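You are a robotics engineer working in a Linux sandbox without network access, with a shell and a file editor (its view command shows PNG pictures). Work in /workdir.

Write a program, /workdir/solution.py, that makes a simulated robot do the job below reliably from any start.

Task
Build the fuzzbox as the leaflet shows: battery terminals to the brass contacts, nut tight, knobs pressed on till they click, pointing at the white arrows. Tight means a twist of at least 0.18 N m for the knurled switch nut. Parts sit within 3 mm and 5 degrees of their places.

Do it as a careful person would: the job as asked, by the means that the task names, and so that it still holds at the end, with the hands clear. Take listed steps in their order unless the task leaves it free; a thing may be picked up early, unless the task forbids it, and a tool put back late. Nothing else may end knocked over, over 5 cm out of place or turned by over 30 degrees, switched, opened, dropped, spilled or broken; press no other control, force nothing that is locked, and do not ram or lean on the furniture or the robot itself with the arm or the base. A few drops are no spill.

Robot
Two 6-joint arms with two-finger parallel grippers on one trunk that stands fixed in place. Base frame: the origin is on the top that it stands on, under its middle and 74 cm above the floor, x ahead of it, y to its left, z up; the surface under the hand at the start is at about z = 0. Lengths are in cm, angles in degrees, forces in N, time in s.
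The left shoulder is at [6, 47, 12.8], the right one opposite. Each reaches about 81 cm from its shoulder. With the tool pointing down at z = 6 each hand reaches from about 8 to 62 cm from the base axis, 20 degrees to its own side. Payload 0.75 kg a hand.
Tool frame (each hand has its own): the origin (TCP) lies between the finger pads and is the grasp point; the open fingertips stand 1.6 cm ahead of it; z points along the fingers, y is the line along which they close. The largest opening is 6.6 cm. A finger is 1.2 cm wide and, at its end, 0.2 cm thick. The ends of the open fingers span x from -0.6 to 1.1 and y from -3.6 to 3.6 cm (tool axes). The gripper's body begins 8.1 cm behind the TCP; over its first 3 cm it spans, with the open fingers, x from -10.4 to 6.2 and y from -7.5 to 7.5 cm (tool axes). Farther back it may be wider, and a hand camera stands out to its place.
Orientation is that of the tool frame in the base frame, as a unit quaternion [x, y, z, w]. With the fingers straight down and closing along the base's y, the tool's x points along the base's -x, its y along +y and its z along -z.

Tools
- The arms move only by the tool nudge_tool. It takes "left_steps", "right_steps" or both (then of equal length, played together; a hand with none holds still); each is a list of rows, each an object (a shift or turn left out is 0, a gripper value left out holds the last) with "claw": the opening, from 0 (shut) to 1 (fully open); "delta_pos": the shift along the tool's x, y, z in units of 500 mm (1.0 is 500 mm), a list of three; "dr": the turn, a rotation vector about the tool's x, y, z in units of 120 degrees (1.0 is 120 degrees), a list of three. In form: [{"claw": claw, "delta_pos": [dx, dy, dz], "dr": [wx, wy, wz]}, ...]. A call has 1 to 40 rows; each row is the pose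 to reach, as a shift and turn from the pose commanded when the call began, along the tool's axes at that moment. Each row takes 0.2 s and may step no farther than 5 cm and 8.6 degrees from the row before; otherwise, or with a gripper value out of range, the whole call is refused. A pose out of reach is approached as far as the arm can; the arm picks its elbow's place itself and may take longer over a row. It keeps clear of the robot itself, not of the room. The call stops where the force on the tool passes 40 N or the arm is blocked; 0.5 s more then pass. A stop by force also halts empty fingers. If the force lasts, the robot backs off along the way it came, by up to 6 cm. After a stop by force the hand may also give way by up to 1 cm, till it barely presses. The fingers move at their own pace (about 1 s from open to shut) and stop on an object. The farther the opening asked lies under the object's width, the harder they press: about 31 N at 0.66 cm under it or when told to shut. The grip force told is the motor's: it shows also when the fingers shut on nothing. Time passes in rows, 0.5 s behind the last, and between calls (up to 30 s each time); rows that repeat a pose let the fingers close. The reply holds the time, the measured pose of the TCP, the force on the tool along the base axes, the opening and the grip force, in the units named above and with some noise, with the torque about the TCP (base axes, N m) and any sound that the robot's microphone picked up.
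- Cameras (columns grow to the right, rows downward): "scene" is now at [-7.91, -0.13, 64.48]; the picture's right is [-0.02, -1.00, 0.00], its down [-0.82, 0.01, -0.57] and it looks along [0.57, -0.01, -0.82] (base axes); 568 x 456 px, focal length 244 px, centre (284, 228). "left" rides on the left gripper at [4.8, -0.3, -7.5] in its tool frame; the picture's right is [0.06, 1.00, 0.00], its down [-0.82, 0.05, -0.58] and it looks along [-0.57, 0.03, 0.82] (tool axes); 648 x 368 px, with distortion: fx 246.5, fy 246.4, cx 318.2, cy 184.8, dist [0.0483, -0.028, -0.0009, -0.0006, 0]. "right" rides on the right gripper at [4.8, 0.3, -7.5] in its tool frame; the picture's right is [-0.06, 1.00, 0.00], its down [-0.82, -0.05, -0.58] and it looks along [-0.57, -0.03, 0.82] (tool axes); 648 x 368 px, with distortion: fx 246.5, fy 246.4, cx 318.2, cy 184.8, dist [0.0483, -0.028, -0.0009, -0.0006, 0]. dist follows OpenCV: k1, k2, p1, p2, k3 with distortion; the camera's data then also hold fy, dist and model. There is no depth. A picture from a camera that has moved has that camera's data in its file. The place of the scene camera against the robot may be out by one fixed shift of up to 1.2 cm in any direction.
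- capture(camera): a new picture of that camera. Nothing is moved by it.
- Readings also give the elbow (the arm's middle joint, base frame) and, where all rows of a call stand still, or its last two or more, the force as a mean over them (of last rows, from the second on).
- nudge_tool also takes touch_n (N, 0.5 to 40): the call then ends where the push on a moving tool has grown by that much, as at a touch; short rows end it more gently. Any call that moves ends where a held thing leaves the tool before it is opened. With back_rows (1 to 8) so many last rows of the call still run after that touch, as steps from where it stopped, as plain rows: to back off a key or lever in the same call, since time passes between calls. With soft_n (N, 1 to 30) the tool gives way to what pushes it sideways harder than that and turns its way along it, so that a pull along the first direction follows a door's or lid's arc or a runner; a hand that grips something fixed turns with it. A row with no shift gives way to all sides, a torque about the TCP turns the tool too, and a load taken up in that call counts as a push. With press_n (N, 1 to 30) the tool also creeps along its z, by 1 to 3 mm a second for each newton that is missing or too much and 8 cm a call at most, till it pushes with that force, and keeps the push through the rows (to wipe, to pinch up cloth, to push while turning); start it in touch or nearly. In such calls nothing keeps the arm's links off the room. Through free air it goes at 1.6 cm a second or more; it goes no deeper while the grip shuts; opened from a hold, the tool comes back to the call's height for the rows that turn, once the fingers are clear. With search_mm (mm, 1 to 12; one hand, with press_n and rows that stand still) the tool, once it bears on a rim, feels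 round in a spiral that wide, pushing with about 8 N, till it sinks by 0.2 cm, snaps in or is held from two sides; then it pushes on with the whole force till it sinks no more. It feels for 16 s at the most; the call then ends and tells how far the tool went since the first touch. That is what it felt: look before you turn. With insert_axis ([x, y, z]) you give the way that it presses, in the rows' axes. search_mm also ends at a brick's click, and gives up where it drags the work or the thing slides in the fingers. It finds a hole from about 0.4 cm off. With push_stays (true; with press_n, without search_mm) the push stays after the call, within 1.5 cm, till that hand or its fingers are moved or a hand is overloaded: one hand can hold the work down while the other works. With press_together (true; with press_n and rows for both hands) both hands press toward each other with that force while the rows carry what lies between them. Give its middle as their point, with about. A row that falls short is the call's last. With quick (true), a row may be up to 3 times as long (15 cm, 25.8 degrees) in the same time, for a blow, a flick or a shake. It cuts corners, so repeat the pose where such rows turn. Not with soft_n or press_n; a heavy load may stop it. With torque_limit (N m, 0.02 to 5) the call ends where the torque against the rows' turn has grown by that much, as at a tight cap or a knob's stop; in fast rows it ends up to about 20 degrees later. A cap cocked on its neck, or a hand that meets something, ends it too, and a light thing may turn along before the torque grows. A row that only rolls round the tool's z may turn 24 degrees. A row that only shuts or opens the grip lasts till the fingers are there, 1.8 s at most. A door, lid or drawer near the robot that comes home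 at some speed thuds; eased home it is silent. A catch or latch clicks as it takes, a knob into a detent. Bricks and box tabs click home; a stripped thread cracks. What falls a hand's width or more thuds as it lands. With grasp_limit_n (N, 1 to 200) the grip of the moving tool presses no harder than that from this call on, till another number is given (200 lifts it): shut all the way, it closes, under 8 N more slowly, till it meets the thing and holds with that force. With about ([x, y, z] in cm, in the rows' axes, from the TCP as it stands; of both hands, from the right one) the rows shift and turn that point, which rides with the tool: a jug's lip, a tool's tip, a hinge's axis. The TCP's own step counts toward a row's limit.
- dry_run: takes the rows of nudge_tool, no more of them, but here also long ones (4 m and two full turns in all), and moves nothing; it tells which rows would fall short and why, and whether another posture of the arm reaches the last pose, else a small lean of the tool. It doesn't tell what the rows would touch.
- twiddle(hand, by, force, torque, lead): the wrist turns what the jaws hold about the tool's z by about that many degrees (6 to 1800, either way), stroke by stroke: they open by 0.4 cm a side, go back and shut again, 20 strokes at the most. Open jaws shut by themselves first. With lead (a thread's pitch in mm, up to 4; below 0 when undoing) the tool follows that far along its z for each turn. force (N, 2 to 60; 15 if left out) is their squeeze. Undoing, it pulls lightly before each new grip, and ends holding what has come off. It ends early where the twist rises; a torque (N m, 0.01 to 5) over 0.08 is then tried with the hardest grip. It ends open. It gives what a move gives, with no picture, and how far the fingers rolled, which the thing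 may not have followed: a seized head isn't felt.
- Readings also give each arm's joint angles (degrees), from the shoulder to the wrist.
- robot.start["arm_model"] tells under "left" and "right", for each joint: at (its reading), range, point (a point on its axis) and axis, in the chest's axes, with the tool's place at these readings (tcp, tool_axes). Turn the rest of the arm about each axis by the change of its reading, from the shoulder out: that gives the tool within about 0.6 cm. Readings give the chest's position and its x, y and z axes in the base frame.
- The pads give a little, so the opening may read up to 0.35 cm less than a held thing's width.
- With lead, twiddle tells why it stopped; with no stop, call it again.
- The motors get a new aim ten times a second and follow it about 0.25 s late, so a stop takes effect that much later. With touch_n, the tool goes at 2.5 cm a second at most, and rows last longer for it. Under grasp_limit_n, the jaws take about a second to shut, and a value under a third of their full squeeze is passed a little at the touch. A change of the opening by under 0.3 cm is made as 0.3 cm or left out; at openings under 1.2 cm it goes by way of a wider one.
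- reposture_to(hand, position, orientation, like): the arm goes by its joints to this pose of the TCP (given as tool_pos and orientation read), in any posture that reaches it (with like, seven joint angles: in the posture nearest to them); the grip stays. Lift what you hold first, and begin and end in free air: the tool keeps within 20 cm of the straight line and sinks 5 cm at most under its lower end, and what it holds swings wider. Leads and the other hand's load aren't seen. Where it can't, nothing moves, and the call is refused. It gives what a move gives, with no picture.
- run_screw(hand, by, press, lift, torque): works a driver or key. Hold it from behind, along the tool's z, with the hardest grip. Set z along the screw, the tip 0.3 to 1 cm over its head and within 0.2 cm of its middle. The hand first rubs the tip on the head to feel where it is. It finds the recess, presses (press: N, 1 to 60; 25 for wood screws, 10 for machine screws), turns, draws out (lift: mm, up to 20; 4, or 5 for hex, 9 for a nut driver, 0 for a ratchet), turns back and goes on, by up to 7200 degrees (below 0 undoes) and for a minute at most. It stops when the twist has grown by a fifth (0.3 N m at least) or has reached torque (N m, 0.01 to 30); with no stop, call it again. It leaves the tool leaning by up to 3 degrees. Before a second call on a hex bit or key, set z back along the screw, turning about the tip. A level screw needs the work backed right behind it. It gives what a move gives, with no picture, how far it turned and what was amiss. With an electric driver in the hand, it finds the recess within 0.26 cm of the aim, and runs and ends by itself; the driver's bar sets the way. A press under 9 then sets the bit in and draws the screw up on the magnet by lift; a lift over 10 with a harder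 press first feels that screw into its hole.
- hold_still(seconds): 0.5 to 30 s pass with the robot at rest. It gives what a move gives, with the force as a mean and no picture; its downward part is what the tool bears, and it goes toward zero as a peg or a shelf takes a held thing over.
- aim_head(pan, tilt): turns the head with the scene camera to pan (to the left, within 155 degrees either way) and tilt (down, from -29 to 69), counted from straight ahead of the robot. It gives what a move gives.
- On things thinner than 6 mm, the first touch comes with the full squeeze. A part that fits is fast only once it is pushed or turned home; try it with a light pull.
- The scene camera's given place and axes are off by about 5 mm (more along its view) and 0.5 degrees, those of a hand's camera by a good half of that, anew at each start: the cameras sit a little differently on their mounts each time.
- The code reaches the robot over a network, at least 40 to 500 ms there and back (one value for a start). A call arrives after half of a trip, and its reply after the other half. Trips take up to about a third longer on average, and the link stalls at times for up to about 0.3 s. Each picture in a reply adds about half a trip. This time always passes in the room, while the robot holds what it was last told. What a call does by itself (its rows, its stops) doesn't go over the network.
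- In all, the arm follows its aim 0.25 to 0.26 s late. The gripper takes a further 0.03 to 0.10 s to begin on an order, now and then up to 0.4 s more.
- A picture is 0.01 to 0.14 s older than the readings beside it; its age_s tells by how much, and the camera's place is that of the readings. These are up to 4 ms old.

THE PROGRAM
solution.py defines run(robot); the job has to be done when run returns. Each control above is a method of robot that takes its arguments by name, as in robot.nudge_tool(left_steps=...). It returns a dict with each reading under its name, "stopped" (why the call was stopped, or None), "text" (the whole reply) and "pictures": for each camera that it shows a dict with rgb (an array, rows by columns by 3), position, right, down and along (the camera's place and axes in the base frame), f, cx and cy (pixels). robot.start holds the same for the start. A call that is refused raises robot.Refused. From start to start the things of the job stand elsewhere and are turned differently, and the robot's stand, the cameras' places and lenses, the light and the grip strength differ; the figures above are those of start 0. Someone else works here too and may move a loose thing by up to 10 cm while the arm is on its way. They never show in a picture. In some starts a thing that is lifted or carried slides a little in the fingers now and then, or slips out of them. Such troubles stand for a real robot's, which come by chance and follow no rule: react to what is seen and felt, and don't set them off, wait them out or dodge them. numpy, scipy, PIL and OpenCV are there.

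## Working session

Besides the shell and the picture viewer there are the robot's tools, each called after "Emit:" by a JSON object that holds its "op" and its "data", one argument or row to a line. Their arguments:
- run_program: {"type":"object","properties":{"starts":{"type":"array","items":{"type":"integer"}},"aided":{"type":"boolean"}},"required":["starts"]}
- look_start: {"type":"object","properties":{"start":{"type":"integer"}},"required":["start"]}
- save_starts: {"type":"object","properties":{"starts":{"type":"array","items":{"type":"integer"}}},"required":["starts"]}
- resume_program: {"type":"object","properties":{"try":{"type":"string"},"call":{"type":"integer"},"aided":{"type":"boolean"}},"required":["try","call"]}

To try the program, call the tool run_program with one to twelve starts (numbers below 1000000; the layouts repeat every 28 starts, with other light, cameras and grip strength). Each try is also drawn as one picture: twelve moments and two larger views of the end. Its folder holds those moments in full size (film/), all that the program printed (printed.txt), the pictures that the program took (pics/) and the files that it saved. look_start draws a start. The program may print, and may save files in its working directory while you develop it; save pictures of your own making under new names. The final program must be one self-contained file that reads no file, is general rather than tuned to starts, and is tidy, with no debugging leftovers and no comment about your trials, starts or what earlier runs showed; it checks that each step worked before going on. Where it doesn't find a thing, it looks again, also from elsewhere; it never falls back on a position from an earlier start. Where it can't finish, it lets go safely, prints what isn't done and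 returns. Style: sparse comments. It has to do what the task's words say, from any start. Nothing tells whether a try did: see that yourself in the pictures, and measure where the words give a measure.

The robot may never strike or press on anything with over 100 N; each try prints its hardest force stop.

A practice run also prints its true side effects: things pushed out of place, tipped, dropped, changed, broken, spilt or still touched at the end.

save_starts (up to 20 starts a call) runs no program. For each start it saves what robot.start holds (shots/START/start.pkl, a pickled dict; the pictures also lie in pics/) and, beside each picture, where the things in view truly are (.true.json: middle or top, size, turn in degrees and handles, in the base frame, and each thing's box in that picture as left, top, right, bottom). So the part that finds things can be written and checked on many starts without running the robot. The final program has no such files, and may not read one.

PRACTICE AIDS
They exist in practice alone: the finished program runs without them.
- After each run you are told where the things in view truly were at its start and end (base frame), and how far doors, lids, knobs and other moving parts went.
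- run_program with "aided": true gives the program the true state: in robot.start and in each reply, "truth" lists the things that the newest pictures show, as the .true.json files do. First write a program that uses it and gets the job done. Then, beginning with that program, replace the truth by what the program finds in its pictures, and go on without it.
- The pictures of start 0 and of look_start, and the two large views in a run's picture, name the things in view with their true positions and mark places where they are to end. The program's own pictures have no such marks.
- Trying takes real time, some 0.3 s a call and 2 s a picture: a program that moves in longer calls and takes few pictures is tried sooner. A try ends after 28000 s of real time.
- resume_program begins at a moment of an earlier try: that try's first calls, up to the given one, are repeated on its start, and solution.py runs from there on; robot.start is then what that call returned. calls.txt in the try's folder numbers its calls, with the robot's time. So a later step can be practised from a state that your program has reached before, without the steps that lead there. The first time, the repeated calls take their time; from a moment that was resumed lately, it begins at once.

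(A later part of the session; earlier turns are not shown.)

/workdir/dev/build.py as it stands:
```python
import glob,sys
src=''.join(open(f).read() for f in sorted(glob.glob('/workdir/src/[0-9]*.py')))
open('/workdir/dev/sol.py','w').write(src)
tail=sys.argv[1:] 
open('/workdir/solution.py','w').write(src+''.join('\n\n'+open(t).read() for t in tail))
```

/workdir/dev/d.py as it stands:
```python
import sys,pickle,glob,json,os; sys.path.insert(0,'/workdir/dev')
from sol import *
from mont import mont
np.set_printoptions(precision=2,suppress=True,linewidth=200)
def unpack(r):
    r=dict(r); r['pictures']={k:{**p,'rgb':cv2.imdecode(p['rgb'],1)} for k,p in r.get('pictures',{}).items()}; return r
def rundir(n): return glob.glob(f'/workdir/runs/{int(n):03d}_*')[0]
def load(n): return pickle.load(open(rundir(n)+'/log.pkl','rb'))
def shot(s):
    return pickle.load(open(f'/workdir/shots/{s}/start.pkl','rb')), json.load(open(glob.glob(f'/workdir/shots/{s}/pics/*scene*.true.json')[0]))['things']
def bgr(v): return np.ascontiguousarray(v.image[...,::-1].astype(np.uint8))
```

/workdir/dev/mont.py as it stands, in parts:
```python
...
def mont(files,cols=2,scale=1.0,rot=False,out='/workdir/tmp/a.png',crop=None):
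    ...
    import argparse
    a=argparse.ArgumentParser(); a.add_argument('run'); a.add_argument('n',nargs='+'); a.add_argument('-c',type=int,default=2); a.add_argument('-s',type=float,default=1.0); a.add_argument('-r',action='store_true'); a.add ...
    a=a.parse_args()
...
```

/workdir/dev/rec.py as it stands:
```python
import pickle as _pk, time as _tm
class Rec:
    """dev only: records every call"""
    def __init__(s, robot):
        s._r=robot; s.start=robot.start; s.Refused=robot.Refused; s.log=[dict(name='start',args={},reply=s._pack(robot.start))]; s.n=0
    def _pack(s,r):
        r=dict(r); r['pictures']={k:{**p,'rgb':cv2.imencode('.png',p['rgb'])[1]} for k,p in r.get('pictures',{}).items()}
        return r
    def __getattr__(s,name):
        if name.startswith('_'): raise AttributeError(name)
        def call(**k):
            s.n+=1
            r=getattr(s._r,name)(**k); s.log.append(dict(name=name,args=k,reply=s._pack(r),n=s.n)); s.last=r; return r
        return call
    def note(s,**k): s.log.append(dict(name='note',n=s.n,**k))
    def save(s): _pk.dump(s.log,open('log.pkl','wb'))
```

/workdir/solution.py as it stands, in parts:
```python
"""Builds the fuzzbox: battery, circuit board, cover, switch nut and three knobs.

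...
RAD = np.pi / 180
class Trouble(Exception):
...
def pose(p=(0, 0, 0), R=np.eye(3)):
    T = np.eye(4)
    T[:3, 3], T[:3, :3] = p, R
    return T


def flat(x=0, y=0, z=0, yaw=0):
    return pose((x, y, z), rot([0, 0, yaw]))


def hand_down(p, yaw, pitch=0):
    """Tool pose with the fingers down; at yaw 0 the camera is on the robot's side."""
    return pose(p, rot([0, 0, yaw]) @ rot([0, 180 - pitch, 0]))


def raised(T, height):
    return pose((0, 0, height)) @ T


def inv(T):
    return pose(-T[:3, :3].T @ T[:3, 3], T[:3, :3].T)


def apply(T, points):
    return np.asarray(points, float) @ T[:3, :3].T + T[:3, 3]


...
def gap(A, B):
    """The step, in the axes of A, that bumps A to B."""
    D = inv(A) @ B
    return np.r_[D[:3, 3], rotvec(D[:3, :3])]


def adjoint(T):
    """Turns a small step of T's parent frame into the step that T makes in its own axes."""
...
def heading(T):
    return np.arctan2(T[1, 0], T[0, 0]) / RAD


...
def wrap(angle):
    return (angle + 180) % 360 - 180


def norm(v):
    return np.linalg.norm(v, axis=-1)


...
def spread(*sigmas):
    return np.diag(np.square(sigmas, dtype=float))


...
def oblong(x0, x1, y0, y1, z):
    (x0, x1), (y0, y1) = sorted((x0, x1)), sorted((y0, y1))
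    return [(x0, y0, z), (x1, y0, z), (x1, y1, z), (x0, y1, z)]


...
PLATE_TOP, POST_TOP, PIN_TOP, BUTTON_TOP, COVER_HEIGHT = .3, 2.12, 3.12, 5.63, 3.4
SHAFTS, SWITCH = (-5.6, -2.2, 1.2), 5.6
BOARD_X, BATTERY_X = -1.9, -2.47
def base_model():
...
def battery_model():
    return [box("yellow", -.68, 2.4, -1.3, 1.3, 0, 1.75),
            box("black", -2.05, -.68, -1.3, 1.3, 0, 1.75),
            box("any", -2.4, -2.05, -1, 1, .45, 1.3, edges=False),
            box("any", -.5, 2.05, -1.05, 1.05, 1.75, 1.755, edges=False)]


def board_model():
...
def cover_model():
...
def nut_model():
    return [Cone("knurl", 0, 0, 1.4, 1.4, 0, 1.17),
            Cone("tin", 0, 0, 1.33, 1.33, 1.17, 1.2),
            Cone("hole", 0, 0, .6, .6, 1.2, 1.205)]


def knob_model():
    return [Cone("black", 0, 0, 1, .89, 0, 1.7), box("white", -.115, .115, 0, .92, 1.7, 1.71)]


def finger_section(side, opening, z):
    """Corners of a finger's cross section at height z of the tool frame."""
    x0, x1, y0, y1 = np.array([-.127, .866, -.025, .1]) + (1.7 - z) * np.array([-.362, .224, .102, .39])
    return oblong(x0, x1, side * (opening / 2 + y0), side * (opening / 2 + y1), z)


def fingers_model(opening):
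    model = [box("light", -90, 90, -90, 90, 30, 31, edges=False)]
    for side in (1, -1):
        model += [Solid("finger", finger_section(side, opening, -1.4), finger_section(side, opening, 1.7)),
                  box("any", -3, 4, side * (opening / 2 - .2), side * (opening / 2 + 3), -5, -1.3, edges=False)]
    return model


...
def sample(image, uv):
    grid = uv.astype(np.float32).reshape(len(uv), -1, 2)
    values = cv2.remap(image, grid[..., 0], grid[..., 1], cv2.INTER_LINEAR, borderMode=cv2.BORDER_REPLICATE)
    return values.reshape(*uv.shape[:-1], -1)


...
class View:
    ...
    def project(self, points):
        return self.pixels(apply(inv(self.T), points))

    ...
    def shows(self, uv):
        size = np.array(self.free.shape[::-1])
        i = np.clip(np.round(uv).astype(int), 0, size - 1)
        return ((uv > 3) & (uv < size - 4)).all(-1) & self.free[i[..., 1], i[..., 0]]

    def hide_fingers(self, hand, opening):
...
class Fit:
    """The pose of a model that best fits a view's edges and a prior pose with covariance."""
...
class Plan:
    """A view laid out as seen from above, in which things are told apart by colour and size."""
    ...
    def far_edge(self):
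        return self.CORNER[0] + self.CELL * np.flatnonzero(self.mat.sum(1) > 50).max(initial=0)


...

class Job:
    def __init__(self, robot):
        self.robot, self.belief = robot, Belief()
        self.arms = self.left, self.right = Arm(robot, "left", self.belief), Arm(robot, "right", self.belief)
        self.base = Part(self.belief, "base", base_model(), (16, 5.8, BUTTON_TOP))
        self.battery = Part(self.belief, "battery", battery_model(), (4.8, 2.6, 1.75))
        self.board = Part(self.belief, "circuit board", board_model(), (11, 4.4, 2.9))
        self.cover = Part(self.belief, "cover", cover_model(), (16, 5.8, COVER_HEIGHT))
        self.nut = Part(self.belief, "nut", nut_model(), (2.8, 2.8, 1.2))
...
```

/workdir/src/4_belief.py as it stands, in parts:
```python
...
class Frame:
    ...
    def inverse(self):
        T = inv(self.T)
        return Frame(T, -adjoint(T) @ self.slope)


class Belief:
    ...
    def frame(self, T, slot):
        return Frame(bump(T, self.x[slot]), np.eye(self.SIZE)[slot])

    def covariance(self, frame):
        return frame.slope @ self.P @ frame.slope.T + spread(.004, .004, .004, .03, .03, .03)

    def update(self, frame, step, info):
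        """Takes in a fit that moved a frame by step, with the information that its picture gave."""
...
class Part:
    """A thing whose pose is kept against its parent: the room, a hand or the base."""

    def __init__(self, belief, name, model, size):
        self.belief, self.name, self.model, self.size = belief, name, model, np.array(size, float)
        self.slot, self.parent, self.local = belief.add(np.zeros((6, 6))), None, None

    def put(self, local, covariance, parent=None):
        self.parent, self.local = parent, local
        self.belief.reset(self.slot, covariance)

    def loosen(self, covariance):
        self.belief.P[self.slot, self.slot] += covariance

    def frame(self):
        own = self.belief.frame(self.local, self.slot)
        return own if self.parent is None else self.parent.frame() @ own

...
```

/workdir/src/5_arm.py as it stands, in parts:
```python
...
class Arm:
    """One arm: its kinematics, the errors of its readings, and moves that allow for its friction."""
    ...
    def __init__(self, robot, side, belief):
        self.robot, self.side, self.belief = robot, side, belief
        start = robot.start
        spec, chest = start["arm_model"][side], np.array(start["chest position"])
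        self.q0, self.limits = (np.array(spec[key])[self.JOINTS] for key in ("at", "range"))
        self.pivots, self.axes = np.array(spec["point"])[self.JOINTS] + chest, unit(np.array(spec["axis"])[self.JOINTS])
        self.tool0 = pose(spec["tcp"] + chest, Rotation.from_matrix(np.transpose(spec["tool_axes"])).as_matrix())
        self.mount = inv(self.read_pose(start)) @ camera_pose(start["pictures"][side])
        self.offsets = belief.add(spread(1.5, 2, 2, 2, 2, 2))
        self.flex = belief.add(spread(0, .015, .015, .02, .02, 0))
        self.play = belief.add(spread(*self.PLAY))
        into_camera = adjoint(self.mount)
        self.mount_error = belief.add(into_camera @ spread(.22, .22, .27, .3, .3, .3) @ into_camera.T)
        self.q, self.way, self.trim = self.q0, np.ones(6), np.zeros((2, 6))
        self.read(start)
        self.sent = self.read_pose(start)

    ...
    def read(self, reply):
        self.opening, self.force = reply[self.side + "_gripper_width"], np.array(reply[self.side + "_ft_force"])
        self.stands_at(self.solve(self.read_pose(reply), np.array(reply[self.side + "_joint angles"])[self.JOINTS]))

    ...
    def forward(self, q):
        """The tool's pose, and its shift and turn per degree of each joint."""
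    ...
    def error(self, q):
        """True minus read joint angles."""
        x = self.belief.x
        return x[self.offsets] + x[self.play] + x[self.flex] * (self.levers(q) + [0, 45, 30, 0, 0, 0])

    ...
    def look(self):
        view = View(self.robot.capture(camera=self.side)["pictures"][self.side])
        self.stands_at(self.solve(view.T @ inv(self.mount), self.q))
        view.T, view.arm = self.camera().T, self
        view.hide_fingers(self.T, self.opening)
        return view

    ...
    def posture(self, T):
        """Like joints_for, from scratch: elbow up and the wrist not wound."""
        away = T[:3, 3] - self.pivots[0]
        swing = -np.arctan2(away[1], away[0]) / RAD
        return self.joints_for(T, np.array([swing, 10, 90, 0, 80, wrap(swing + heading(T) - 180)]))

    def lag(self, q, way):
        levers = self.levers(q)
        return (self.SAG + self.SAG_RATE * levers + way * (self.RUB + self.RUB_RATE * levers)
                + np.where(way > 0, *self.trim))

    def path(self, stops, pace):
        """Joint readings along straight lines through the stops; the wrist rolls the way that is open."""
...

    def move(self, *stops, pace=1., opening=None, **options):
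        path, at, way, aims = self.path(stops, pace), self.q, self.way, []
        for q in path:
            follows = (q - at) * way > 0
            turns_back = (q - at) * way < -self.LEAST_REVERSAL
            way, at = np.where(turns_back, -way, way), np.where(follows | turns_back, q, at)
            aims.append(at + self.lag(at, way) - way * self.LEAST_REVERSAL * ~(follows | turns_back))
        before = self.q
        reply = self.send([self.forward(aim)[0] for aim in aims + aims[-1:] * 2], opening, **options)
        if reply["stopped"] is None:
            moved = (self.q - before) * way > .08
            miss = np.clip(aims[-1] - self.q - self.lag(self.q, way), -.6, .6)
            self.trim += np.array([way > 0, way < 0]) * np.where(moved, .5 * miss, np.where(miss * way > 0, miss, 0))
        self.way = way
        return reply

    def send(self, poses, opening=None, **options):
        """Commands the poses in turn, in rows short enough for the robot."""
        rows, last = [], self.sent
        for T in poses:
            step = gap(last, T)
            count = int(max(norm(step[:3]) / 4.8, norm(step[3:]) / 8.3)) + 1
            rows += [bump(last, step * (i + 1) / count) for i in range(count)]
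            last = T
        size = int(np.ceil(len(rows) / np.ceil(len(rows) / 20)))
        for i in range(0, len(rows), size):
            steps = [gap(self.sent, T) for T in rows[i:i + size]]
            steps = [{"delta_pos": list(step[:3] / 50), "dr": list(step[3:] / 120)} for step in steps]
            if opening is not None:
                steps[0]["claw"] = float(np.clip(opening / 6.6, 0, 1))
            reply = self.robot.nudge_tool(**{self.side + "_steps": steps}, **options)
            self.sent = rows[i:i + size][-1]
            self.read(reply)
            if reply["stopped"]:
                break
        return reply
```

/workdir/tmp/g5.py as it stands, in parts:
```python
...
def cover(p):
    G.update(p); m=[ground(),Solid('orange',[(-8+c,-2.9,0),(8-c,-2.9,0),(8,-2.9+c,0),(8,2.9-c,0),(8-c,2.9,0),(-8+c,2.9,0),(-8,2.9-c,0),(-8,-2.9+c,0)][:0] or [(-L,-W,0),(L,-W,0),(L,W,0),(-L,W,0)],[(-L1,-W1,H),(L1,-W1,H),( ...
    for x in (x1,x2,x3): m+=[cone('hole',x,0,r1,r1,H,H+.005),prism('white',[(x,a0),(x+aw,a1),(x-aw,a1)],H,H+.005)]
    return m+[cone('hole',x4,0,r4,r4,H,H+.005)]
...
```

```bash
cd /workdir && python3 - <<'E'
s=open('src/5_arm.py').read()
a=s.index('    def move('); b=s.index('    def send(')
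s=s[:a]+'''    def move(self, *stops, pace=1., opening=None, pushing=False, rest=1, **options):
        """Goes through the stops. While pushing, the shoulder's aim stays on the downward side of its friction."""
        at, way, aims, before = self.q, self.way.copy(), [], self.q
        for q in self.path(stops, pace):
            turns_back = (q - at) * way < -self.LEAST_REVERSAL
            moves = turns_back | ((q - at) * way > 0)
            way = np.where(turns_back, -way, way)
            if pushing:
                way[1], moves[1] = 1, True
            at = np.where(moves, q, at)
            aims.append(at + self.lag(at, way) - way * self.LEAST_REVERSAL * ~moves)
        reply = self.send([self.forward(aim)[0] for aim in aims + aims[-1:] * rest], opening, **options)
        if reply["stopped"] is None and not pushing:
            miss = np.clip(aims[-1] - self.q - self.lag(self.q, way), -.6, .6)
            telling = ((self.q - before) * way > .08) | (miss * way > 0)
            self.trim += telling * miss * np.where([way > 0, way < 0], .35, .2)
        self.way = way
        return reply

    def reach(self, T, across=.15, along=.2, tries=3, **options):
        """Moves to T and mends what is left over."""
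        for _ in range(tries):
            self.move(T, **options)
            miss = T[:3, 3] - self.T[:3, 3]
            if norm(miss[:2]) < across and abs(miss[2]) < along:
                break

    def grip(self, opening, **options):
        return self.send([self.sent] * (2 if opening else 5), opening, **options)

'''+s[b:]
open('src/5_arm.py','w').write(s)
E
cat > src/6_job.py <<'E'
# ---------------------------------------------------------------- the job

MAT_Z = 1.1
PAD = np.array([.33, 0, 1.2])
FULLY_OPEN = 6.6


def gripper_points(opening):
    points = [corner for side in (1, -1) for z in (1.7, 1, .2, -.6, -1.5, -2.5)
              for corner in finger_section(side, opening, z)]
    points += [(x, side * (opening / 2 + y), z) for side in (1, -1) for x in (-2.5, 2) for y, z in ((3, -3), (5, -5))]
    return np.array(points + [(x, y, -8.1) for x in (-10.4, -2, 6.2) for y in (-7.5, 0, 7.5)] + [(6.5, 0, -6)])


def box_distance(points, T, low, high):
    local = apply(inv(T), points)
    outside = np.maximum(np.subtract(low, local), np.subtract(local, high))
    return norm(np.maximum(outside, 0)) + np.minimum(outside.max(1), 0)


class Job:
    def __init__(self, robot):
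        self.robot, self.belief = robot, Belief()
        self.arms = self.left, self.right = Arm(robot, "left", self.belief), Arm(robot, "right", self.belief)
        self.base = Part(self.belief, "base", base_model(), (16, 5.8, PIN_TOP))
        self.battery = Part(self.belief, "battery", battery_model(), (4.8, 2.6, 1.75), grip=(.15, 0, 1))
        self.board = Part(self.belief, "circuit board", board_model(), (11, 4.4, 2.9), grip=(0, 0, .08))
        self.cover = Part(self.belief, "cover", cover_model(), (16, 5.8, COVER_HEIGHT), grip=(0, 0, 2.4))
        self.nut = Part(self.belief, "nut", nut_model(), (2.8, 2.8, 1.2), grip=(0, 0, .8))
        self.knobs = [Part(self.belief, "knob", knob_model(), (2, 2, 1.7), grip=(0, 0, 1)) for _ in SHAFTS]
        self.parts = [self.base, self.battery, self.board, self.cover, self.nut, *self.knobs]
        self.far_edge, self.base_in_scene, self.busy = np.inf, None, None

    # ---- seeing

    def known(self, but=None):
        return [part for part in self.parts if part.local is not None and part is not but]

    def fit(self, view, part, turns=None):
        camera = view.arm.camera()
        view.T = camera.T
        others = [(other.model, other.T) for other in self.known(but=part)]
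        return Fit(view, part.model, part.T, self.belief.covariance(camera.inverse() @ part.frame()), others, turns)

    def track(self, view, part, least=20, share=.55):
        """Measures a part about where it is thought to be; tells whether it was there."""
        fit = self.fit(view, part, [0] if part.round else None)
        there = fit.count >= least and fit.share >= share and fit.surprise < 7
        self.debug(view, part, fit, there)
        if there:
            self.belief.update(view.arm.camera().inverse() @ part.frame(), gap(part.T, fit.T), fit.info)
            view.T = view.arm.camera().T
        return there

    def debug(self, view, part, fit, good):
        pass

    def track_assembly(self, view):
        covered = self.cover.parent is self.base
        parts = (self.cover, self.board, self.base) if covered else (self.base, self.board)
        return any([self.track(view, part, 30) for part in parts if part is self.base or part.parent is self.base])

    def see_fingers(self, view):
        arm = view.arm
        hand = self.belief.frame(arm.mount, arm.mount_error).inverse()
        view.T, view.free[:] = arm.camera().T, True
        fit = Fit(view, fingers_model(arm.opening), arm.T, self.belief.covariance(hand), turns=[0])
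        if fit.count > 20 and fit.share > .7:
            self.belief.update(hand, gap(arm.T, fit.T), fit.info)
        view.T = arm.camera().T
        view.hide_fingers(arm.T, arm.opening)

    def rest_height(self, part):
        return MAT_Z + (1 if part is self.board else 0)

    def lay(self, part, xy, yaw, doubt=1., turn=5.):
        """Takes a part to be lying loose at about this place."""
        slant = 6 if part is self.cover else .4
        part.put(flat(*xy, self.rest_height(part), yaw), spread(doubt, doubt, .05 * slant + .04, slant, slant, turn))

    def unclaimed(self, part, spots):
        def claimed(xy):
            return any(other.distance([(*xy, other.T[2, 3] + .5)])[0] < .3 for other in self.known(but=part)
                       if other.size[0] >= part.size[0] and not isinstance(other.parent, Arm))
        return [(xy, yaw) for xy, yaw in spots if not claimed(xy)]

    def overview(self):
        for arm in self.arms:
            self.park(arm)
        view = View(self.robot.capture(camera="scene")["pictures"]["scene"])
        if self.base_in_scene is not None:
            view.T[:2, 3] += self.base.T[:2, 3] - self.base_in_scene
        return Plan(view, MAT_Z + 1.1)

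    def find_base(self):
        self.robot.aim_head(pan=3, tilt=57)
        plan = self.overview()
        xy, yaw = plan.spots("base", plan.far_edge())[0]
        self.base.put(flat(*xy, MAT_Z, -90 + wrap(2 * (yaw + 90)) / 2), spread(1, 1, .15, .1, .1, 3))
        self.base_in_scene = xy

    def survey(self):
        """Finds the loose parts roughly, from above."""
        plan = self.overview()
        self.far_edge = plan.far_edge()
        loose = [part for part in self.parts[1:] if part.parent is None]
        for part in loose:
            part.local = None
        for part in sorted(loose, key=lambda part: -part.size[0]):
            for xy, yaw in self.unclaimed(part, plan.spots(part.name, self.far_edge))[:1]:
                self.lay(part, xy, yaw)

    def recognise(self, view, part):
        """Finds a loose part anywhere near where it was, whichever way it is turned."""
        was, fits = part.T[:2, 3], []
        spots = self.unclaimed(part, Plan(view, self.rest_height(part) + part.size[2] * .6).spots(part.name))
        spots = sorted(spots, key=lambda spot: norm(spot[0] - was))[:2] + [(was, heading(part.T))]
        for xy, yaw in spots:
            long = part.size[0] > 10
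            for guess in (yaw, yaw + 180) if long else (yaw,):
                self.lay(part, xy, guess, 1 if long else .6, 8 if long else 180)
                fits.append(self.fit(view, part, None if long else [0] if part.round else range(0, 360, 10)))
            best = max(fits, key=lambda fit: fit.share * (fit.count > 20))
            self.lay(part, best.T[:2, 3], heading(best.T), .5, 4)
            if part.name == "knob":
                self.lay(part, best.T[:2, 3], heading(best.T) + pointer_turn(view, best.T), .5, 6)
            if self.track(view, part, 25, .65):
                return True
        self.lay(part, was, heading(part.T))
        return False

    # ---- moving

    def clearance(self, hand, opening, but=None):
        points = apply(hand, gripper_points(opening))
        room = [other.distance(points).min() for other in self.known(but) if not isinstance(other.parent, Arm)]
        return min(room + [(self.far_edge + .5 * points[:, 2] - points[:, 0]).min()])

    def ceiling(self, start, end, radius, but=None):
        """The top of the tallest thing within radius of a level line."""
        line = np.linspace(start[:3, 3], end[:3, 3], 30)
        tops = [MAT_Z]
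        for other in self.known(but):
            line[:, 2] = other.T[2, 3] + .5
            if not isinstance(other.parent, Arm) and other.distance(line).min() < radius:
                tops.append(other.corners()[:, 2].max())
        if norm(line[:, :2] - apply(self.base.T, (SWITCH, 0, 0))[:2]).min() < radius + 1.5:
            tops.append(self.base.T[2, 3] + BUTTON_TOP)
        return max(tops)

    def within_reach(self, arm, hand, margin=20):
        q = arm.posture(hand)
        return q is not None and (q + arm.error(q))[2] > margin

    def travel(self, arm, goal, held=None, **options):
        """Up as far as the things on the way call for, across, and down to the goal."""
        self.take_turn(arm)
        start = arm.T
        points = gripper_points(arm.opening)[:8] if held is None else apply(inv(start), held.corners())
        radius = max(5., norm(points[:, :2]).max() + 1.5)
        level = self.ceiling(start, goal, radius, held) + 1.2
        lifts = [max(0, level - apply(T, points)[:, 2].min()) for T in (start, goal)]
        stops = []
        for T, lift in zip((start, goal), lifts):
            while lift > .3 and not self.within_reach(arm, raised(T, lift), 12):
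                lift -= .3
            stops += [raised(T, lift)] if lift > .3 else []
        return arm.move(*stops, goal, **options)

    def park(self, arm):
        side = 1 if arm is self.left else -1
        home = hand_down((27, 35 * side, 20), -30 * side)
        if norm(arm.T[:3, 3] - home[:3, 3]) > 4:
            self.busy = arm
            self.travel(arm, home, opening=FULLY_OPEN, pace=1.3)
        if self.busy is arm:
            self.busy = None

    def take_turn(self, arm):
        if self.busy not in (None, arm):
            self.park(self.busy)
        self.busy = arm

    def outward(self, arm, point):
        away = np.asarray(point)[:2] - arm.pivots[0, :2]
        return np.arctan2(away[1], away[0]) / RAD

    def look_at(self, arm, point, distance, yaw):
        out = self.outward(arm, point)
        for turn, pitch in [(yaw, 0), (yaw, 12), (yaw, -12), (out, 0), (out, 15), (out, 30), (out + 180, -15)]:
            hand = hand_down(point, turn, pitch) @ pose((-1, 0, -distance))
            if self.within_reach(arm, hand) and self.clearance(hand, FULLY_OPEN) > 1:
                self.travel(arm, hand, opening=FULLY_OPEN)
                return arm.look()
        raise Trouble(f"the {arm.side} hand can't get to look at {np.round(point)}")

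    def calibrate(self, arm):
        side = -1 if arm is self.left else 1
        for yaw, pitch, distance in ((30, 20, 14), (-50, -15, 9), (0, 5, 9), (85, 20, 9)):
            hand = hand_down(apply(self.base.T, (side, 0, 1)), side * yaw, pitch) @ pose((-1, 0, -distance))
            if self.within_reach(arm, hand):
                self.take_turn(arm)
                arm.move(hand)
                view = arm.look()
                self.see_fingers(view)
                self.track(view, self.base, 60)

    # ---- picking

    def nearer_arm(self, part):
        return min(self.arms, key=lambda arm: norm(part.T[:2, 3] - arm.pivots[0, :2]))

    def grasps(self, part):
        """Hand poses in the part's frame, each with a cost."""
        for yaw in range(0, 360, 15) if part.round else (0, 180):
            for pitch in (0, 8, -8, 15, -15, 22, -22):
                yield hand_down(part.grip, yaw, pitch) @ pose(-PAD), abs(pitch) / 10

    def plan_grasp(self, part, seat, hover):
        """The arm and grasp that serve both for taking the part and for putting it on its seat."""
        options, opening = [], min(FULLY_OPEN, part.size[1] + 1.3)
        for grasp, cost in self.grasps(part):
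            for arm in self.arms:
                there = seat @ grasp
                if part is self.nut:
                    there = flat(*seat[:3, 3], self.outward(arm, seat[:3, 3])) @ hand_down(part.grip, 0) @ pose(-PAD)
                rolls = [wrap(heading(T) - 180 - self.outward(arm, T[:3, 3])) for T in (part.T @ grasp, there)]
                options.append((cost + (norm(rolls) / 170) ** 2 + (arm is not self.nearer_arm(part)), arm, grasp, there))
        best = (np.inf, None, None)
        for cost, arm, grasp, there in sorted(options, key=lambda option: option[0]):
            if cost >= best[0]:
                break
            here = part.T @ grasp
            room = min(self.clearance(here, opening, part), self.clearance(there, part.size[1] + .6, part) + .5)
            cost += 6 * max(0, 1 - room) ** 2
            if room > .1 and cost < best[0] and all(self.within_reach(arm, T) for T in (
                    raised(there, hover), raised(here, 4), there, here)):
                best = (cost, arm, grasp)
        return best[1:]

    def pick(self, part, seat, hover):
        arm = self.nearer_arm(part)
        top = apply(part.T, (0, 0, part.size[2]))
        yaw = self.outward(arm, top) / 2
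        if part.size[0] > 10:
            yaw += wrap(2 * (heading(part.T) - yaw)) / 2
        if not self.recognise(self.look_at(arm, top, 9 if part.size[0] > 10 else 7, yaw), part):
            raise Trouble(f"the {part.name} is not where it was")
        arm, grasp = self.plan_grasp(part, seat, hover)
        if arm is None:
            raise Trouble(f"no way to take the {part.name}")
        opening = min(FULLY_OPEN, part.size[1] + 1.3)
        self.travel(arm, raised(part.T @ grasp, min(3.5, part.size[2] - part.grip[2] + 1.8)), opening=opening)
        if not self.track(arm.look(), part):
            raise Trouble(f"the {part.name} has moved")
        arm.reach(raised(part.T @ grasp, 1.1), across=.2, along=.4, tries=2)
        arm.reach(part.T @ grasp)
        self.track(arm.look(), part)
        held = inv(arm.T) @ part.T
        arm.grip(0)
        print("gripped", arm.opening)
        if abs(arm.opening - part.size[1]) > .5:
            arm.grip(opening)
            raise Trouble(f"the {part.name} is not in the hand")
        held[1, 3] -= apply(held, part.grip)[1]
        part.put(held, np.zeros((6, 6)), arm)
        self.may_have_slid(part)
        arm.move(raised(arm.T, 2))
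        self.track(arm.look(), part)
        return arm

    def may_have_slid(self, part):
        A = adjoint(inv(pose(PAD)) @ part.relative)
        part.loosen(A @ spread(.12, .04, .12, .7, 2.5, 3 if part.round else .7) @ A.T)

    # ---- placing

    def hand_for(self, part, seat, height):
        return raised(self.base.T @ seat, height) @ inv(part.relative)

    def check_hold(self, arm, part, view):
        self.may_have_slid(part)
        return self.track(view, part)

    def approach(self, arm, part, seat, heights):
        for i, height in enumerate(heights):
            if i == 0:
                self.travel(arm, self.hand_for(part, seat, height), part)
            else:
                arm.move(self.hand_for(part, seat, height))
            view = arm.look()
            self.check_hold(arm, part, view)
            self.track_assembly(view)

    def offset(self, part, seat):
        return gap(self.base.T @ seat, part.T)

    def release(self, arm, part, opening):
        local = inv(self.base.T) @ part.T
        arm.grip(opening)
        part.put(local, spread(.1, .1, .15, 2, 2, 2), self.base)
        arm.move(raised(arm.T, 3.5))
        view = arm.look()
        self.track_assembly(view)
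        return self.track(view, part)


E
python3 - <<'E'
s=open('/workdir/src/4_belief.py').read()
s=s.replace('''name, model, size):
        self.belief, self.name, self.model, self.size = belief, name, model, np.array(size, float)
''','''name, model, size, grip=None):
        self.belief, self.name, self.model, self.size, self.grip = belief, name, model, np.array(size, float), grip
        self.round = size[0] == size[1]
''').rstrip()+'''

    def corners(self):
        x, y, z = self.size
        return apply(self.T, oblong(-x / 2, x / 2, -y / 2, y / 2, 0) + oblong(-x / 2, x / 2, -y / 2, y / 2, z))

    def distance(self, points):
        local = apply(inv(self.T), points) - [0, 0, self.size[2] / 2]
        if self.round:
            local[:, 0], local[:, 1] = norm(local[:, :2]), 0
        outside = abs(local) - self.size / 2
        return norm(np.maximum(outside, 0)) + np.minimum(outside.max(1), 0)


'''
open('/workdir/src/4_belief.py','w').write(s)
s=open('/workdir/src/6_job.py').read()
a=s.index('def box_distance'); b=s.index('class Job')
s=s[:a]+'''def pointer_turn(view, T):
    """How far a knob's white line is turned from where the pose T has it."""
    turns = np.arange(-180, 180, 3)
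    line = np.c_[np.zeros(8), np.linspace(.3, .75, 8), np.full(8, 1.7)]
    uv = np.array([view.project(apply(T @ flat(yaw=turn), line)) for turn in turns])
    return turns[(sample(view.image, uv).min(2) * view.shows(uv)).mean(1).argmax()]


'''+s[b:]
open('/workdir/src/6_job.py','w').write(s)
E
cat > dev/x2.py <<'E'
def checkpoint(j,name):
    rb=j.robot; j.robot=None
    for a in j.arms: a.robot=None
    d=dict(belief=j.belief.__dict__,job={k:getattr(j,k) for k in ('far_edge','base_in_scene')},busy=getattr(j.busy,'side',None),
      arms=[{k:v for k,v in a.__dict__.items() if k not in('belief','robot')} for a in j.arms],
      parts=[(p.local,getattr(p.parent,'side',None if p.parent is None else 'base')) for p in j.parts],start=j._start)
    _pk.dump(d,open(f'cp_{name}.pkl','wb')); j.robot=rb
    for a in j.arms: a.robot=rb
    print('CHECKPOINT',name,'call',rb.n)
def restore(robot,path):
    d=_pk.load(open(path,'rb')); now=robot.start; robot.start=d['start']; j=Job(robot); j._start=d['start']; robot.start=now
    j.belief.__dict__.update(d['belief']); j.__dict__.update(d['job']); w={'left':j.left,'right':j.right,'base':j.base,None:None}
    for a,s in zip(j.arms,d['arms']): a.__dict__.update(s)
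    for p,(l,pa) in zip(j.parts,d['parts']): p.local,p.parent=l,w[pa]
    j.busy=w[d['busy']]; return j
def lower(j,arm,part,seat,depths):
    for h in depths:
        arm.move(j.hand_for(part,seat,h),pushing=True,rest=2); print('   offset',j.offset(part,seat))
    v=arm.look(); j.check_hold(arm,part,v); j.track_assembly(v); print('   seen offset',j.offset(part,seat))
def run(robot):
    robot=Rec(robot)
    try:
        j=Job(robot); j._start=robot.start
        j.find_base()
        for a in (j.right,j.left): j.calibrate(a)
        j.survey()
        for p in j.known(): print(p.name,p.T[:3,3],heading(p.T))
        checkpoint(j,'a')
        seat=flat(BATTERY_X,0,PLATE_TOP)
        arm=j.pick(j.battery,j.base.T@seat,4)
        j.approach(arm,j.battery,seat,(3.5,2.2))
        checkpoint(j,'b')
        lower(j,arm,j.battery,seat,(1.3,.5,0,-.5))
        j.release(arm,j.battery,3.6); print('battery',j.offset(j.battery,seat))
        checkpoint(j,'c')
        seat=flat(BOARD_X,0,POST_TOP)
        arm=j.pick(j.board,j.base.T@seat,4)
        j.approach(arm,j.board,seat,(4,2.2))
        checkpoint(j,'d')
        lower(j,arm,j.board,seat,(1.3,.5,0,-.5))
        j.release(arm,j.board,5.6); print('board',j.offset(j.board,seat))
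        checkpoint(j,'e')
    finally: robot.save()
E
python3 dev/build.py dev/rec.py dev/hooks.py dev/x2.py; python3 -c "import ast;ast.parse(open('/workdir/solution.py').read())"
```

```text
(no output)
```

Emit:
{"op": "run_program", "data": {
  "starts": [4],
  "aided": true
}}

```text
start 4: the program crashed; ended at 1 s after 1 calls; force stops 0; side effects: none; picture: runs/010_start4/film.png
truly, at the start (base frame, cm): yellow pedal battery middle [35.0, 22.1, 2.0], turned -177.0 degrees; fuzz circuit board middle [26.5, -17.0, 3.6], turned -90.0 degrees; orange pedal cover middle [32.7, 29.5, 2.8], turned 4.0 degrees; knurled switch nut middle [38.5, 10.0, 1.7], turned -90.0 degrees; black pedal knob middle [37.5, -2.0, 2.0], turned -65.0 degrees; black pedal knob middle [41.9, -6.8, 2.0], turned 86.0 degrees; black pedal knob middle [38.6, -16.3, 2.0], turned -95.0 degrees; pedal base middle [27.5, 4.0, 4.1], turned -90.0 degrees; pedal parts board middle [34.0, 4.0, 1.1], turned -90.0 degrees; fuzzbox leaflet middle [60.0, 3.7, 13.3], turned -89.0 degrees; teal t-shirt middle [59.2, -34.8, 4.4], its own corners (two of the hem, then the upper outer ends) [[49.8, -35.6, 0.3], [60.2, -32.9, 0.2], [51.1, -47.6, 1.2], [52.3, -28.8, 0.1]], the middle of its top edge [70.2, -38.0, 0.5], 12% lying open
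truly, at the end (base frame, cm): yellow pedal battery middle [35.0, 22.1, 2.0], turned -177.0 degrees; fuzz circuit board middle [26.5, -17.0, 3.6], turned -90.0 degrees; orange pedal cover middle [32.7, 29.5, 2.8], turned 4.0 degrees; knurled switch nut middle [38.5, 10.0, 1.7], turned -90.0 degrees; black pedal knob middle [37.5, -2.0, 2.0], turned -65.0 degrees; black pedal knob middle [41.9, -6.8, 2.0], turned 86.0 degrees; black pedal knob middle [38.6, -16.3, 2.0], turned -95.0 degrees; pedal base middle [27.5, 4.0, 4.1], turned -90.0 degrees; pedal parts board middle [34.0, 4.0, 1.1], turned -90.0 degrees; fuzzbox leaflet middle [60.0, 3.7, 13.3], turned -89.0 degrees; teal t-shirt middle [59.2, -34.8, 4.4], its own corners (two of the hem, then the upper outer ends) [[49.8, -35.6, 0.3], [60.2, -32.9, 0.2], [51.1, -47.6, 1.2], [52.3, -28.8, 0.1]], the middle of its top edge [70.2, -38.0, 0.5], 12% lying open
Traceback (most recent call last):
  File "solution.py", line 1195, in run
    j.find_base()
    ~~~~~~~~~~~^^
  File "solution.py", line 924, in find_base
    plan = self.overview()
  File "solution.py", line 916, in overview
    self.park(arm)
    ~~~~~~~~~^^^^^
  File "solution.py", line 1002, in park
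    self.travel(arm, home, opening=FULLY_OPEN, pace=1.3)
    ~~~~~~~~~~~^^^^^^^^^^^^^^^^^^^^^^^^^^^^^^^^^^^^^^^^^
  File "solution.py", line 988, in travel
    level = self.ceiling(start, goal, radius, held) + 1.2
            ~~~~~~~~~~~~^^^^^^^^^^^^^^^^^^^^^^^^^^^
  File "solution.py", line 974, in ceiling
    if norm(line[:, :2] - apply(self.base.T, (SWITCH, 0, 0))[:2]).min() < radius + 1.5:
                                ^^^^^^^^^^^
  File "solution.py", line 628, in T
    return self.frame().T
           ~~~~~~~~~~^^
  File "solution.py", line 623, in frame
    own = self.belief.frame(self.local, self.slot)
  File "solution.py", line 590, in frame
    return Frame(bump(T, self.x[slot]), np.eye(self.SIZE)[slot])
                 ~~~~^^^^^^^^^^^^^^^^^
  File "solution.py", line 56, in bump
    return T @ pose(step[:3], rot(step[3:]))
           ~~^~~~~~~~~~~~~~~~~~~~~~~~~~~~~~~
ValueError: matmul: Input operand 0 does not have enough dimensions (has 0, gufunc core with signature (n?,k),(k,m?)->(n?,m?) requires 1)
```

```bash
cd /workdir && python3 - <<'E'
s=open('/workdir/src/6_job.py').read()
s=s.replace('''        if norm(line[:, :2] - apply(self.base.T, (SWITCH, 0, 0))[:2]).min() < radius + 1.5:
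            tops.append(self.base.T[2, 3] + BUTTON_TOP)
''','''            if other is self.base and norm(line - apply(other.T, (SWITCH, 0, .5))).min() < radius + 1.5:
                tops.append(other.T[2, 3] + BUTTON_TOP)
''')
open('/workdir/src/6_job.py','w').write(s)
E
python3 dev/build.py dev/rec.py dev/hooks.py dev/x2.py
cat > dev/show.py <<'E'
import sys; sys.path.insert(0,'/workdir/dev')
from d import *
import argparse
a=argparse.ArgumentParser(); a.add_argument('run'); a.add_argument('n',nargs='+',type=int); a.add_argument('-c',type=int,default=2); a.add_argument('-s',type=float,default=1.); a.add_argument('-k',type=int,nargs=4); a.add_argument('-p',action='store_true'); a=a.parse_args()
L=load(a.run); ims=[]
for n in a.n:
    e=[e for e in L if e.get('n')==n and e['name']=='capture'][0]; im=list(unpack(e['reply'])['pictures'].values())[0]['rgb'][...,::-1]
    im=cv2.resize(np.ascontiguousarray(im),None,fx=a.s,fy=a.s,interpolation=cv2.INTER_CUBIC)
    for f in L:
        if f.get('n')==n and f.get('kind')=='fit' and not a.p:
            for p,h in zip(f['uv'],f['found']): cv2.circle(im,tuple(np.round(((p+.5)*a.s-.5)*16).astype(int)),10,(0,255,0) if h else (0,0,255),-1,cv2.LINE_AA,4)
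    if a.k: im=im[int(a.k[1]*a.s):int(a.k[3]*a.s),int(a.k[0]*a.s):int(a.k[2]*a.s)].copy()
    cv2.putText(im,str(n),(5,18),0,.6,(0,255,255),2); ims.append(im)
mont(ims,a.c)
E
```

```text
(no output)
```

Emit:
{"op": "run_program", "data": {
  "starts": [4],
  "aided": true
}}

```text
start 4: the program crashed; ended at 70 s after 30 calls; force stops 0; side effects: none; picture: runs/011_start4/film.png
truly, at the start (base frame, cm): yellow pedal battery middle [35.0, 22.1, 2.0], turned -177.0 degrees; fuzz circuit board middle [26.5, -17.0, 3.6], turned -90.0 degrees; orange pedal cover middle [32.7, 29.5, 2.8], turned 4.0 degrees; knurled switch nut middle [38.5, 10.0, 1.7], turned -90.0 degrees; black pedal knob middle [37.5, -2.0, 2.0], turned -65.0 degrees; black pedal knob middle [41.9, -6.8, 2.0], turned 86.0 degrees; black pedal knob middle [38.6, -16.3, 2.0], turned -95.0 degrees; pedal base middle [27.5, 4.0, 4.1], turned -90.0 degrees; pedal parts board middle [34.0, 4.0, 1.1], turned -90.0 degrees; fuzzbox leaflet middle [60.0, 3.7, 13.3], turned -89.0 degrees; teal t-shirt middle [59.2, -34.8, 4.4], its own corners (two of the hem, then the upper outer ends) [[49.8, -35.6, 0.3], [60.2, -32.9, 0.2], [51.1, -47.6, 1.2], [52.3, -28.8, 0.1]], the middle of its top edge [70.2, -38.0, 0.5], 12% lying open
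truly, at the end (base frame, cm): yellow pedal battery middle [35.0, 22.1, 2.0], turned -177.0 degrees; fuzz circuit board middle [26.5, -17.0, 3.6], turned -90.0 degrees; orange pedal cover middle [32.7, 29.5, 2.8], turned 4.0 degrees; knurled switch nut middle [38.5, 10.0, 1.7], turned -90.0 degrees; black pedal knob middle [37.5, -2.0, 2.0], turned -65.0 degrees; black pedal knob middle [41.9, -6.8, 2.0], turned 86.0 degrees; black pedal knob middle [38.6, -16.3, 2.0], turned -95.0 degrees; pedal parts board middle [34.0, 4.0, 1.1], turned -90.0 degrees; pedal base middle [27.5, 4.0, 4.1], turned -90.0 degrees; fuzzbox leaflet middle [60.0, 3.7, 13.3], turned -89.0 degrees; teal t-shirt middle [59.2, -34.8, 4.4], its own corners (two of the hem, then the upper outer ends) [[49.8, -35.6, 0.3], [60.2, -32.9, 0.2], [51.1, -47.6, 1.2], [52.3, -28.8, 0.1]], the middle of its top edge [70.2, -38.0, 0.5], 12% lying open
 right to [27.39  2.81 11.1 ] yaw 0 err [-0.03  0.05  0.67] [ 0.7  -0.72 -0.11] f [ 3.8 10.7  0.8] w 6.6 
  [12] right base ok  n=426/473 share=0.90 surprise=1.0 step=[-0.03  0.06 -0.04  0.23 -0.05  0.04]
[15] t=39.2 right to [26.94  0.75 10.85] yaw 85 err [-0.11 -0.08  0.73] [ 0.44 -0.64 -0.04] f [ 0.9  4.  -1.5] w 6.6 
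  [16] right base ok  n=293/321 share=0.91 surprise=2.1 step=[-0.13  0.03  0.14  0.1  -0.19 -0.04]
[18] t=45.8 right to [ 27. -35.  20.] yaw 30 err [-0.01  0.07  0.27] [0.93 0.1  0.5 ] f [ 3.3  1.8 -0.3] w 6.6 
[19] t=49.2 left to [23.63  6.82 15.58] yaw -30 err [-0.05 -0.19  0.81] [-0.68 -0.69  0.02] f [-0.8  5.  -1.1] w 6.6 
  [20] left base ok  n=325/346 share=0.94 surprise=1.4 step=[ 1.33  0.29  0.48  0.48 -2.1   1.8 ]
[21] t=54.8 left to [28.83  7.46 10.52] yaw 50 err [ 0.1  -0.05  0.45] [-0.21 -0.25 -0.04] f [-4.7  5.5 -1.5] w 6.6 
  [22] left base ok  n=286/299 share=0.96 surprise=1.8 step=[-0.12 -0.14 -0.07  0.44  0.24  0.45]
[23] t=58.2 left to [26.91  4.83 11.17] yaw 0 err [0.17 0.02 0.27] [-0.19 -0.4   0.1 ] f [-2.1  4.2 -0.2] w 6.6 
  [24] left base ok  n=431/477 share=0.90 surprise=0.5 step=[-0.02 -0.01 -0.05 -0.01  0.07  0.01]
[25] t=63.1 left to [26.48  6.98 10.92] yaw -85 err [ 0.06 -0.02  0.08] [-0.38 -0.17  0.08] f [ 2.6 -6.2  0.3] w 6.6 
  [26] left base ok  n=360/381 share=0.94 surprise=1.7 step=[ 0.12  0.1   0.05  0.5  -0.21  0.17]
[27] t=66.5 left to [27. 35. 20.] yaw -30 err [ 0.09  0.08 -0.21] [-0.36 -0.17 -0.17] f [ 0.8  0.1 -3.6] w 6.6 
base [26.52  3.85  1.11] -89.7707373371895
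battery [33.1 21.7  1.1] 180.0
circuit board [ 25.5 -17.4   2.1] 89.99999999999999
cover [32.54 29.78  1.1 ] 5.273882865905762
nut [37.9  9.8  1.1] 180.0
knob [41.2 -7.   1.1] 0.0
knob [ 38.1 -16.6   1.1] 180.0
knob [37.  -2.1  1.1] 180.0
CHECKPOINT a call 28
[29] t=69.6 left to [34.03 21.33  9.85] yaw -22 err [ 0.02 -0.02  0.3 ] [-0.33 -0.24 -0.09] f [-3.6  3.9 -0.1] w 6.6 
  [30] left battery ok  n=93/101 share=0.92 surprise=1.0 step=[ 0.   -0.   -0.16 -0.19 -0.06  0.04]
Traceback (most recent call last):
  File "solution.py", line 1201, in run
    arm=j.pick(j.battery,j.base.T@seat,4)
  File "solution.py", line 1078, in pick
    raise Trouble(f"no way to take the {part.name}")
<run_path>.Trouble: no way to take the battery
```

```bash
cd /workdir && python3 - <<'E'
s=open('/workdir/src/6_job.py').read()
s=s.replace('''    def clearance(self, hand, opening, but=None):
        points = apply(hand, gripper_points(opening))
        room = [other.distance(points).min() for other in self.known(but) if not isinstance(other.parent, Arm)]
''','''    def clearance(self, hand, opening, but=None, loose_only=False):
        points = apply(hand, gripper_points(opening))
        room = [other.distance(points).min() for other in self.known(but)
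                if not (loose_only and self.base in (other, other.parent))]
''').replace("self.clearance(there, part.size[1] + .6, part) + .5)","self.clearance(there, opening, part, True))")
open('/workdir/src/6_job.py','w').write(s)
s=open('/workdir/dev/x2.py').read()
a=s.index('def lower')
open('/workdir/dev/cp.py','w').write(s[:a].replace("j.busy=w[d['busy']]; return j","j.busy=w[d['busy']]; robot.n=d['n']; return j").replace("start=j._start)","start=j._start,n=rb.n)").replace("robot.n=d['n']","robot.n=d.get('n',28)"))
open('/workdir/dev/x2.py','w').write('''def lower(j,arm,part,seat,depths):
    for h in depths:
        arm.move(j.hand_for(part,seat,h),pushing=True,rest=2); print('   offset',j.offset(part,seat))
    v=arm.look(); j.check_hold(arm,part,v); j.track_assembly(v); print('   seen offset',j.offset(part,seat))
def run(robot):
    robot=Rec(robot)
    try:
        j=restore(robot,RESUME)
        seat=flat(BATTERY_X,0,PLATE_TOP)
        arm=j.pick(j.battery,j.base.T@seat,4)
        j.approach(arm,j.battery,seat,(3.5,2.2))
        checkpoint(j,'b')
        lower(j,arm,j.battery,seat,(1.3,.5,0,-.5))
        j.release(arm,j.battery,3.6); print('battery',j.offset(j.battery,seat))
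        checkpoint(j,'c')
        seat=flat(BOARD_X,0,POST_TOP)
        arm=j.pick(j.board,j.base.T@seat,4)
        j.approach(arm,j.board,seat,(4,2.2))
        checkpoint(j,'d')
        lower(j,arm,j.board,seat,(1.3,.5,0,-.5))
        j.release(arm,j.board,5.6); print('board',j.offset(j.board,seat))
        checkpoint(j,'e')
    except Exception:
        import traceback; print(traceback.format_exc())
    finally: robot.save()
''')
E
cat > dev/build.py <<'E'
import glob,sys
src=''.join(open(f).read() for f in sorted(glob.glob('/workdir/src/[0-9]*.py')))
open('/workdir/dev/sol.py','w').write(src)
tail=sys.argv[1:]; extra=''
if tail:
    resume=None
    if ':' in tail[-1]:
        n,name=tail.pop().split(':'); resume=glob.glob(f'/workdir/runs/{int(n):03d}_*/cp_{name}.pkl')[0]
    extra=f'\nRESUME={resume!r}\n'+''.join('\n\n'+open(f'/workdir/dev/{t}.py').read() for t in ['rec','hooks','cp']+tail)
open('/workdir/solution.py','w').write(src.rstrip()+'\n'+extra)
compile(src+extra,'solution.py','exec')
E
python3 dev/build.py x2 11:a; sed -n 26,30p runs/011_start4/calls.txt | cut -c1-150
```

```text
26 63.3 s capture
27 66.5 s nudge_tool
28 66.8 s capture
29 69.6 s nudge_tool
30 69.9 s capture
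```

Emit:
{"op": "resume_program", "data": {
  "try": "011_start4",
  "call": 28,
  "aided": true
}}

```text
start 4: the program ran to its end; ended at 234 s after 62 calls; force stops 0; side effects: none; picture: runs/012_start4/film.png
truly, at the start (base frame, cm): yellow pedal battery middle [35.0, 22.1, 2.0], turned -177.0 degrees; fuzz circuit board middle [26.5, -17.0, 3.6], turned -90.0 degrees; orange pedal cover middle [32.7, 29.5, 2.8], turned 4.0 degrees; knurled switch nut middle [38.5, 10.0, 1.7], turned -90.0 degrees; black pedal knob middle [37.5, -2.0, 2.0], turned -65.0 degrees; black pedal knob middle [41.9, -6.8, 2.0], turned 86.0 degrees; black pedal knob middle [38.6, -16.3, 2.0], turned -95.0 degrees; pedal base middle [27.5, 4.0, 4.1], turned -90.0 degrees; pedal parts board middle [34.0, 4.0, 1.1], turned -90.0 degrees; fuzzbox leaflet middle [60.0, 3.7, 13.3], turned -89.0 degrees; teal t-shirt middle [59.2, -34.8, 4.4], its own corners (two of the hem, then the upper outer ends) [[49.8, -35.6, 0.3], [60.2, -32.9, 0.2], [51.1, -47.6, 1.2], [52.3, -28.8, 0.1]], the middle of its top edge [70.2, -38.0, 0.5], 12% lying open
truly, at the end (base frame, cm): yellow pedal battery middle [27.5, 6.4, 2.7], turned -91.0 degrees; fuzz circuit board middle [26.5, -17.0, 3.6], turned -90.0 degrees; orange pedal cover middle [32.7, 29.5, 2.8], turned 4.0 degrees; knurled switch nut middle [38.5, 10.0, 1.7], turned -90.0 degrees; black pedal knob middle [37.5, -2.0, 2.0], turned -65.0 degrees; black pedal knob middle [41.9, -6.8, 2.0], turned 86.0 degrees; black pedal knob middle [38.6, -16.3, 2.0], turned -95.0 degrees; pedal base middle [27.5, 4.0, 4.1], turned -90.0 degrees; pedal parts board middle [34.0, 4.0, 1.1], turned -90.0 degrees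; teal t-shirt middle [59.2, -34.8, 4.4], its own corners (two of the hem, then the upper outer ends) [[49.8, -35.6, 0.3], [60.2, -32.9, 0.2], [51.1, -47.6, 1.2], [52.3, -28.8, 0.1]], the middle of its top edge [70.2, -38.0, 0.5], 12% lying open; fuzzbox leaflet middle [60.0, 3.7, 13.3], turned -89.0 degrees
r [ 0.08 -0.05  0.18] [-0.02 -0.2   0.01] f [ 1.3 -0.7  7. ] w 2.55 
   offset [ 0.05  0.09  0.18  0.2  -0.02  0.01]
[47] t=97.5 left to [26.5   5.87  3.44] yaw -90 err [ 0.08 -0.04  0.45] [-0.02 -0.21  0.02] f [0.2 2.9 8.5] w 2.55 
   offset [ 0.04  0.09 -0.05  0.21 -0.02  0.02]
  [48] left battery ok  n=61/66 share=0.92 surprise=0.8 step=[ 0.06  0.01 -0.09  0.13 -0.56  0.16]
  [48] left base ok  n=242/297 share=0.81 surprise=0.9 step=[ 0.04  0.04  0.01  0.07 -0.11  0.05]
   seen offset [ 0.17  0.06 -0.17  0.44 -0.26  0.  ]
[50] t=100.8 left to [26.57  5.81  6.98] yaw -91 err [ 0.   -0.11 -0.08] [ 0.36 -0.06 -0.09] f [-0.2 -0.4 -4.1] w 3.55 
  [51] left base ok  n=309/341 share=0.91 surprise=1.1 step=[ 0.01 -0.03  0.05  0.01  0.03 -0.05]
  [51] left battery ok  n=102/111 share=0.92 surprise=2.3 step=[-0.16 -0.03  0.22 -0.39  1.54 -0.49]
battery [ 0.02  0.03  0.03  0.05  1.27 -0.49]
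CHECKPOINT c call 51
[52] t=104.6 left to [27. 35. 20.] yaw -30 err [-0.11 -0.12 -0.09] [-0.32  0.34  0.08] f [ 3.9 -2.6  1.5] w 6.6 
[53] t=108.0 right to [ 26.05 -16.57  14.  ] yaw 57 err [0.12 0.3  0.72] [ 1.09 -0.48  0.19] f [-2.1 -4.5 -0.8] w 6.6 
  [54] right circuit board ok  n=238/239 share=1.00 surprise=0.9 step=[-0.    0.   -0.16 -0.17 -0.26  0.01]
[57] t=118.1 right to [ 25.36 -17.24   6.87] yaw -90 err [-0.06  0.49  2.77] [  0.19  -0.19 -36.98] f [1.2 0.4 2. ] w 5.7 
  [58] right circuit board ok  n=280/286 share=0.98 surprise=1.3 step=[ 0.18 -0.02 -0.05 -0.03 -0.21 -0.02]
[64] t=140.8 right to [ 25.39 -17.3    4.47] yaw -90 err [-0.26  0.62  2.9 ] [  0.13  -0.41 -36.69] f [0.5 0.8 2.6] w 5.7 
[70] t=163.1 right to [ 25.39 -17.3    4.47] yaw -90 err [-0.33  0.52  2.89] [ -0.37  -0.57 -36.32] f [ 0.5 -1.2  0.3] w 5.7 
[76] t=185.5 right to [ 25.39 -17.3    3.37] yaw -90 err [-0.46  0.7   3.1 ] [ -0.82  -1.03 -35.42] f [1.  1.  0.8] w 5.7 
[82] t=207.6 right to [ 25.39 -17.3    3.37] yaw -90 err [-0.58  0.96  3.46] [ -1.74  -1.57 -34.09] f [ 1.5  2.6 -0.9] w 5.7 
[87] t=228.7 right to [ 25.39 -17.3    3.37] yaw -90 err [-0.68  1.19  4.33] [ -2.02  -2.61 -32.88] f [1.4 1.9 1.2] w 5.7 
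  [88] right circuit board ok  n=280/288 share=0.97 surprise=1.2 step=[ 0.11  0.03 -0.02 -0.06 -0.11 -0.08]
gripped 0.0
Traceback (most recent call last):
  File "solution.py", line 1206, in run
    arm=j.pick(j.board,j.base.T@seat,4)
  File "solution.py", line 1092, in pick
    raise Trouble(f"the {part.name} is not in the hand")
<run_path>.Trouble: the circuit board is not in the hand
```

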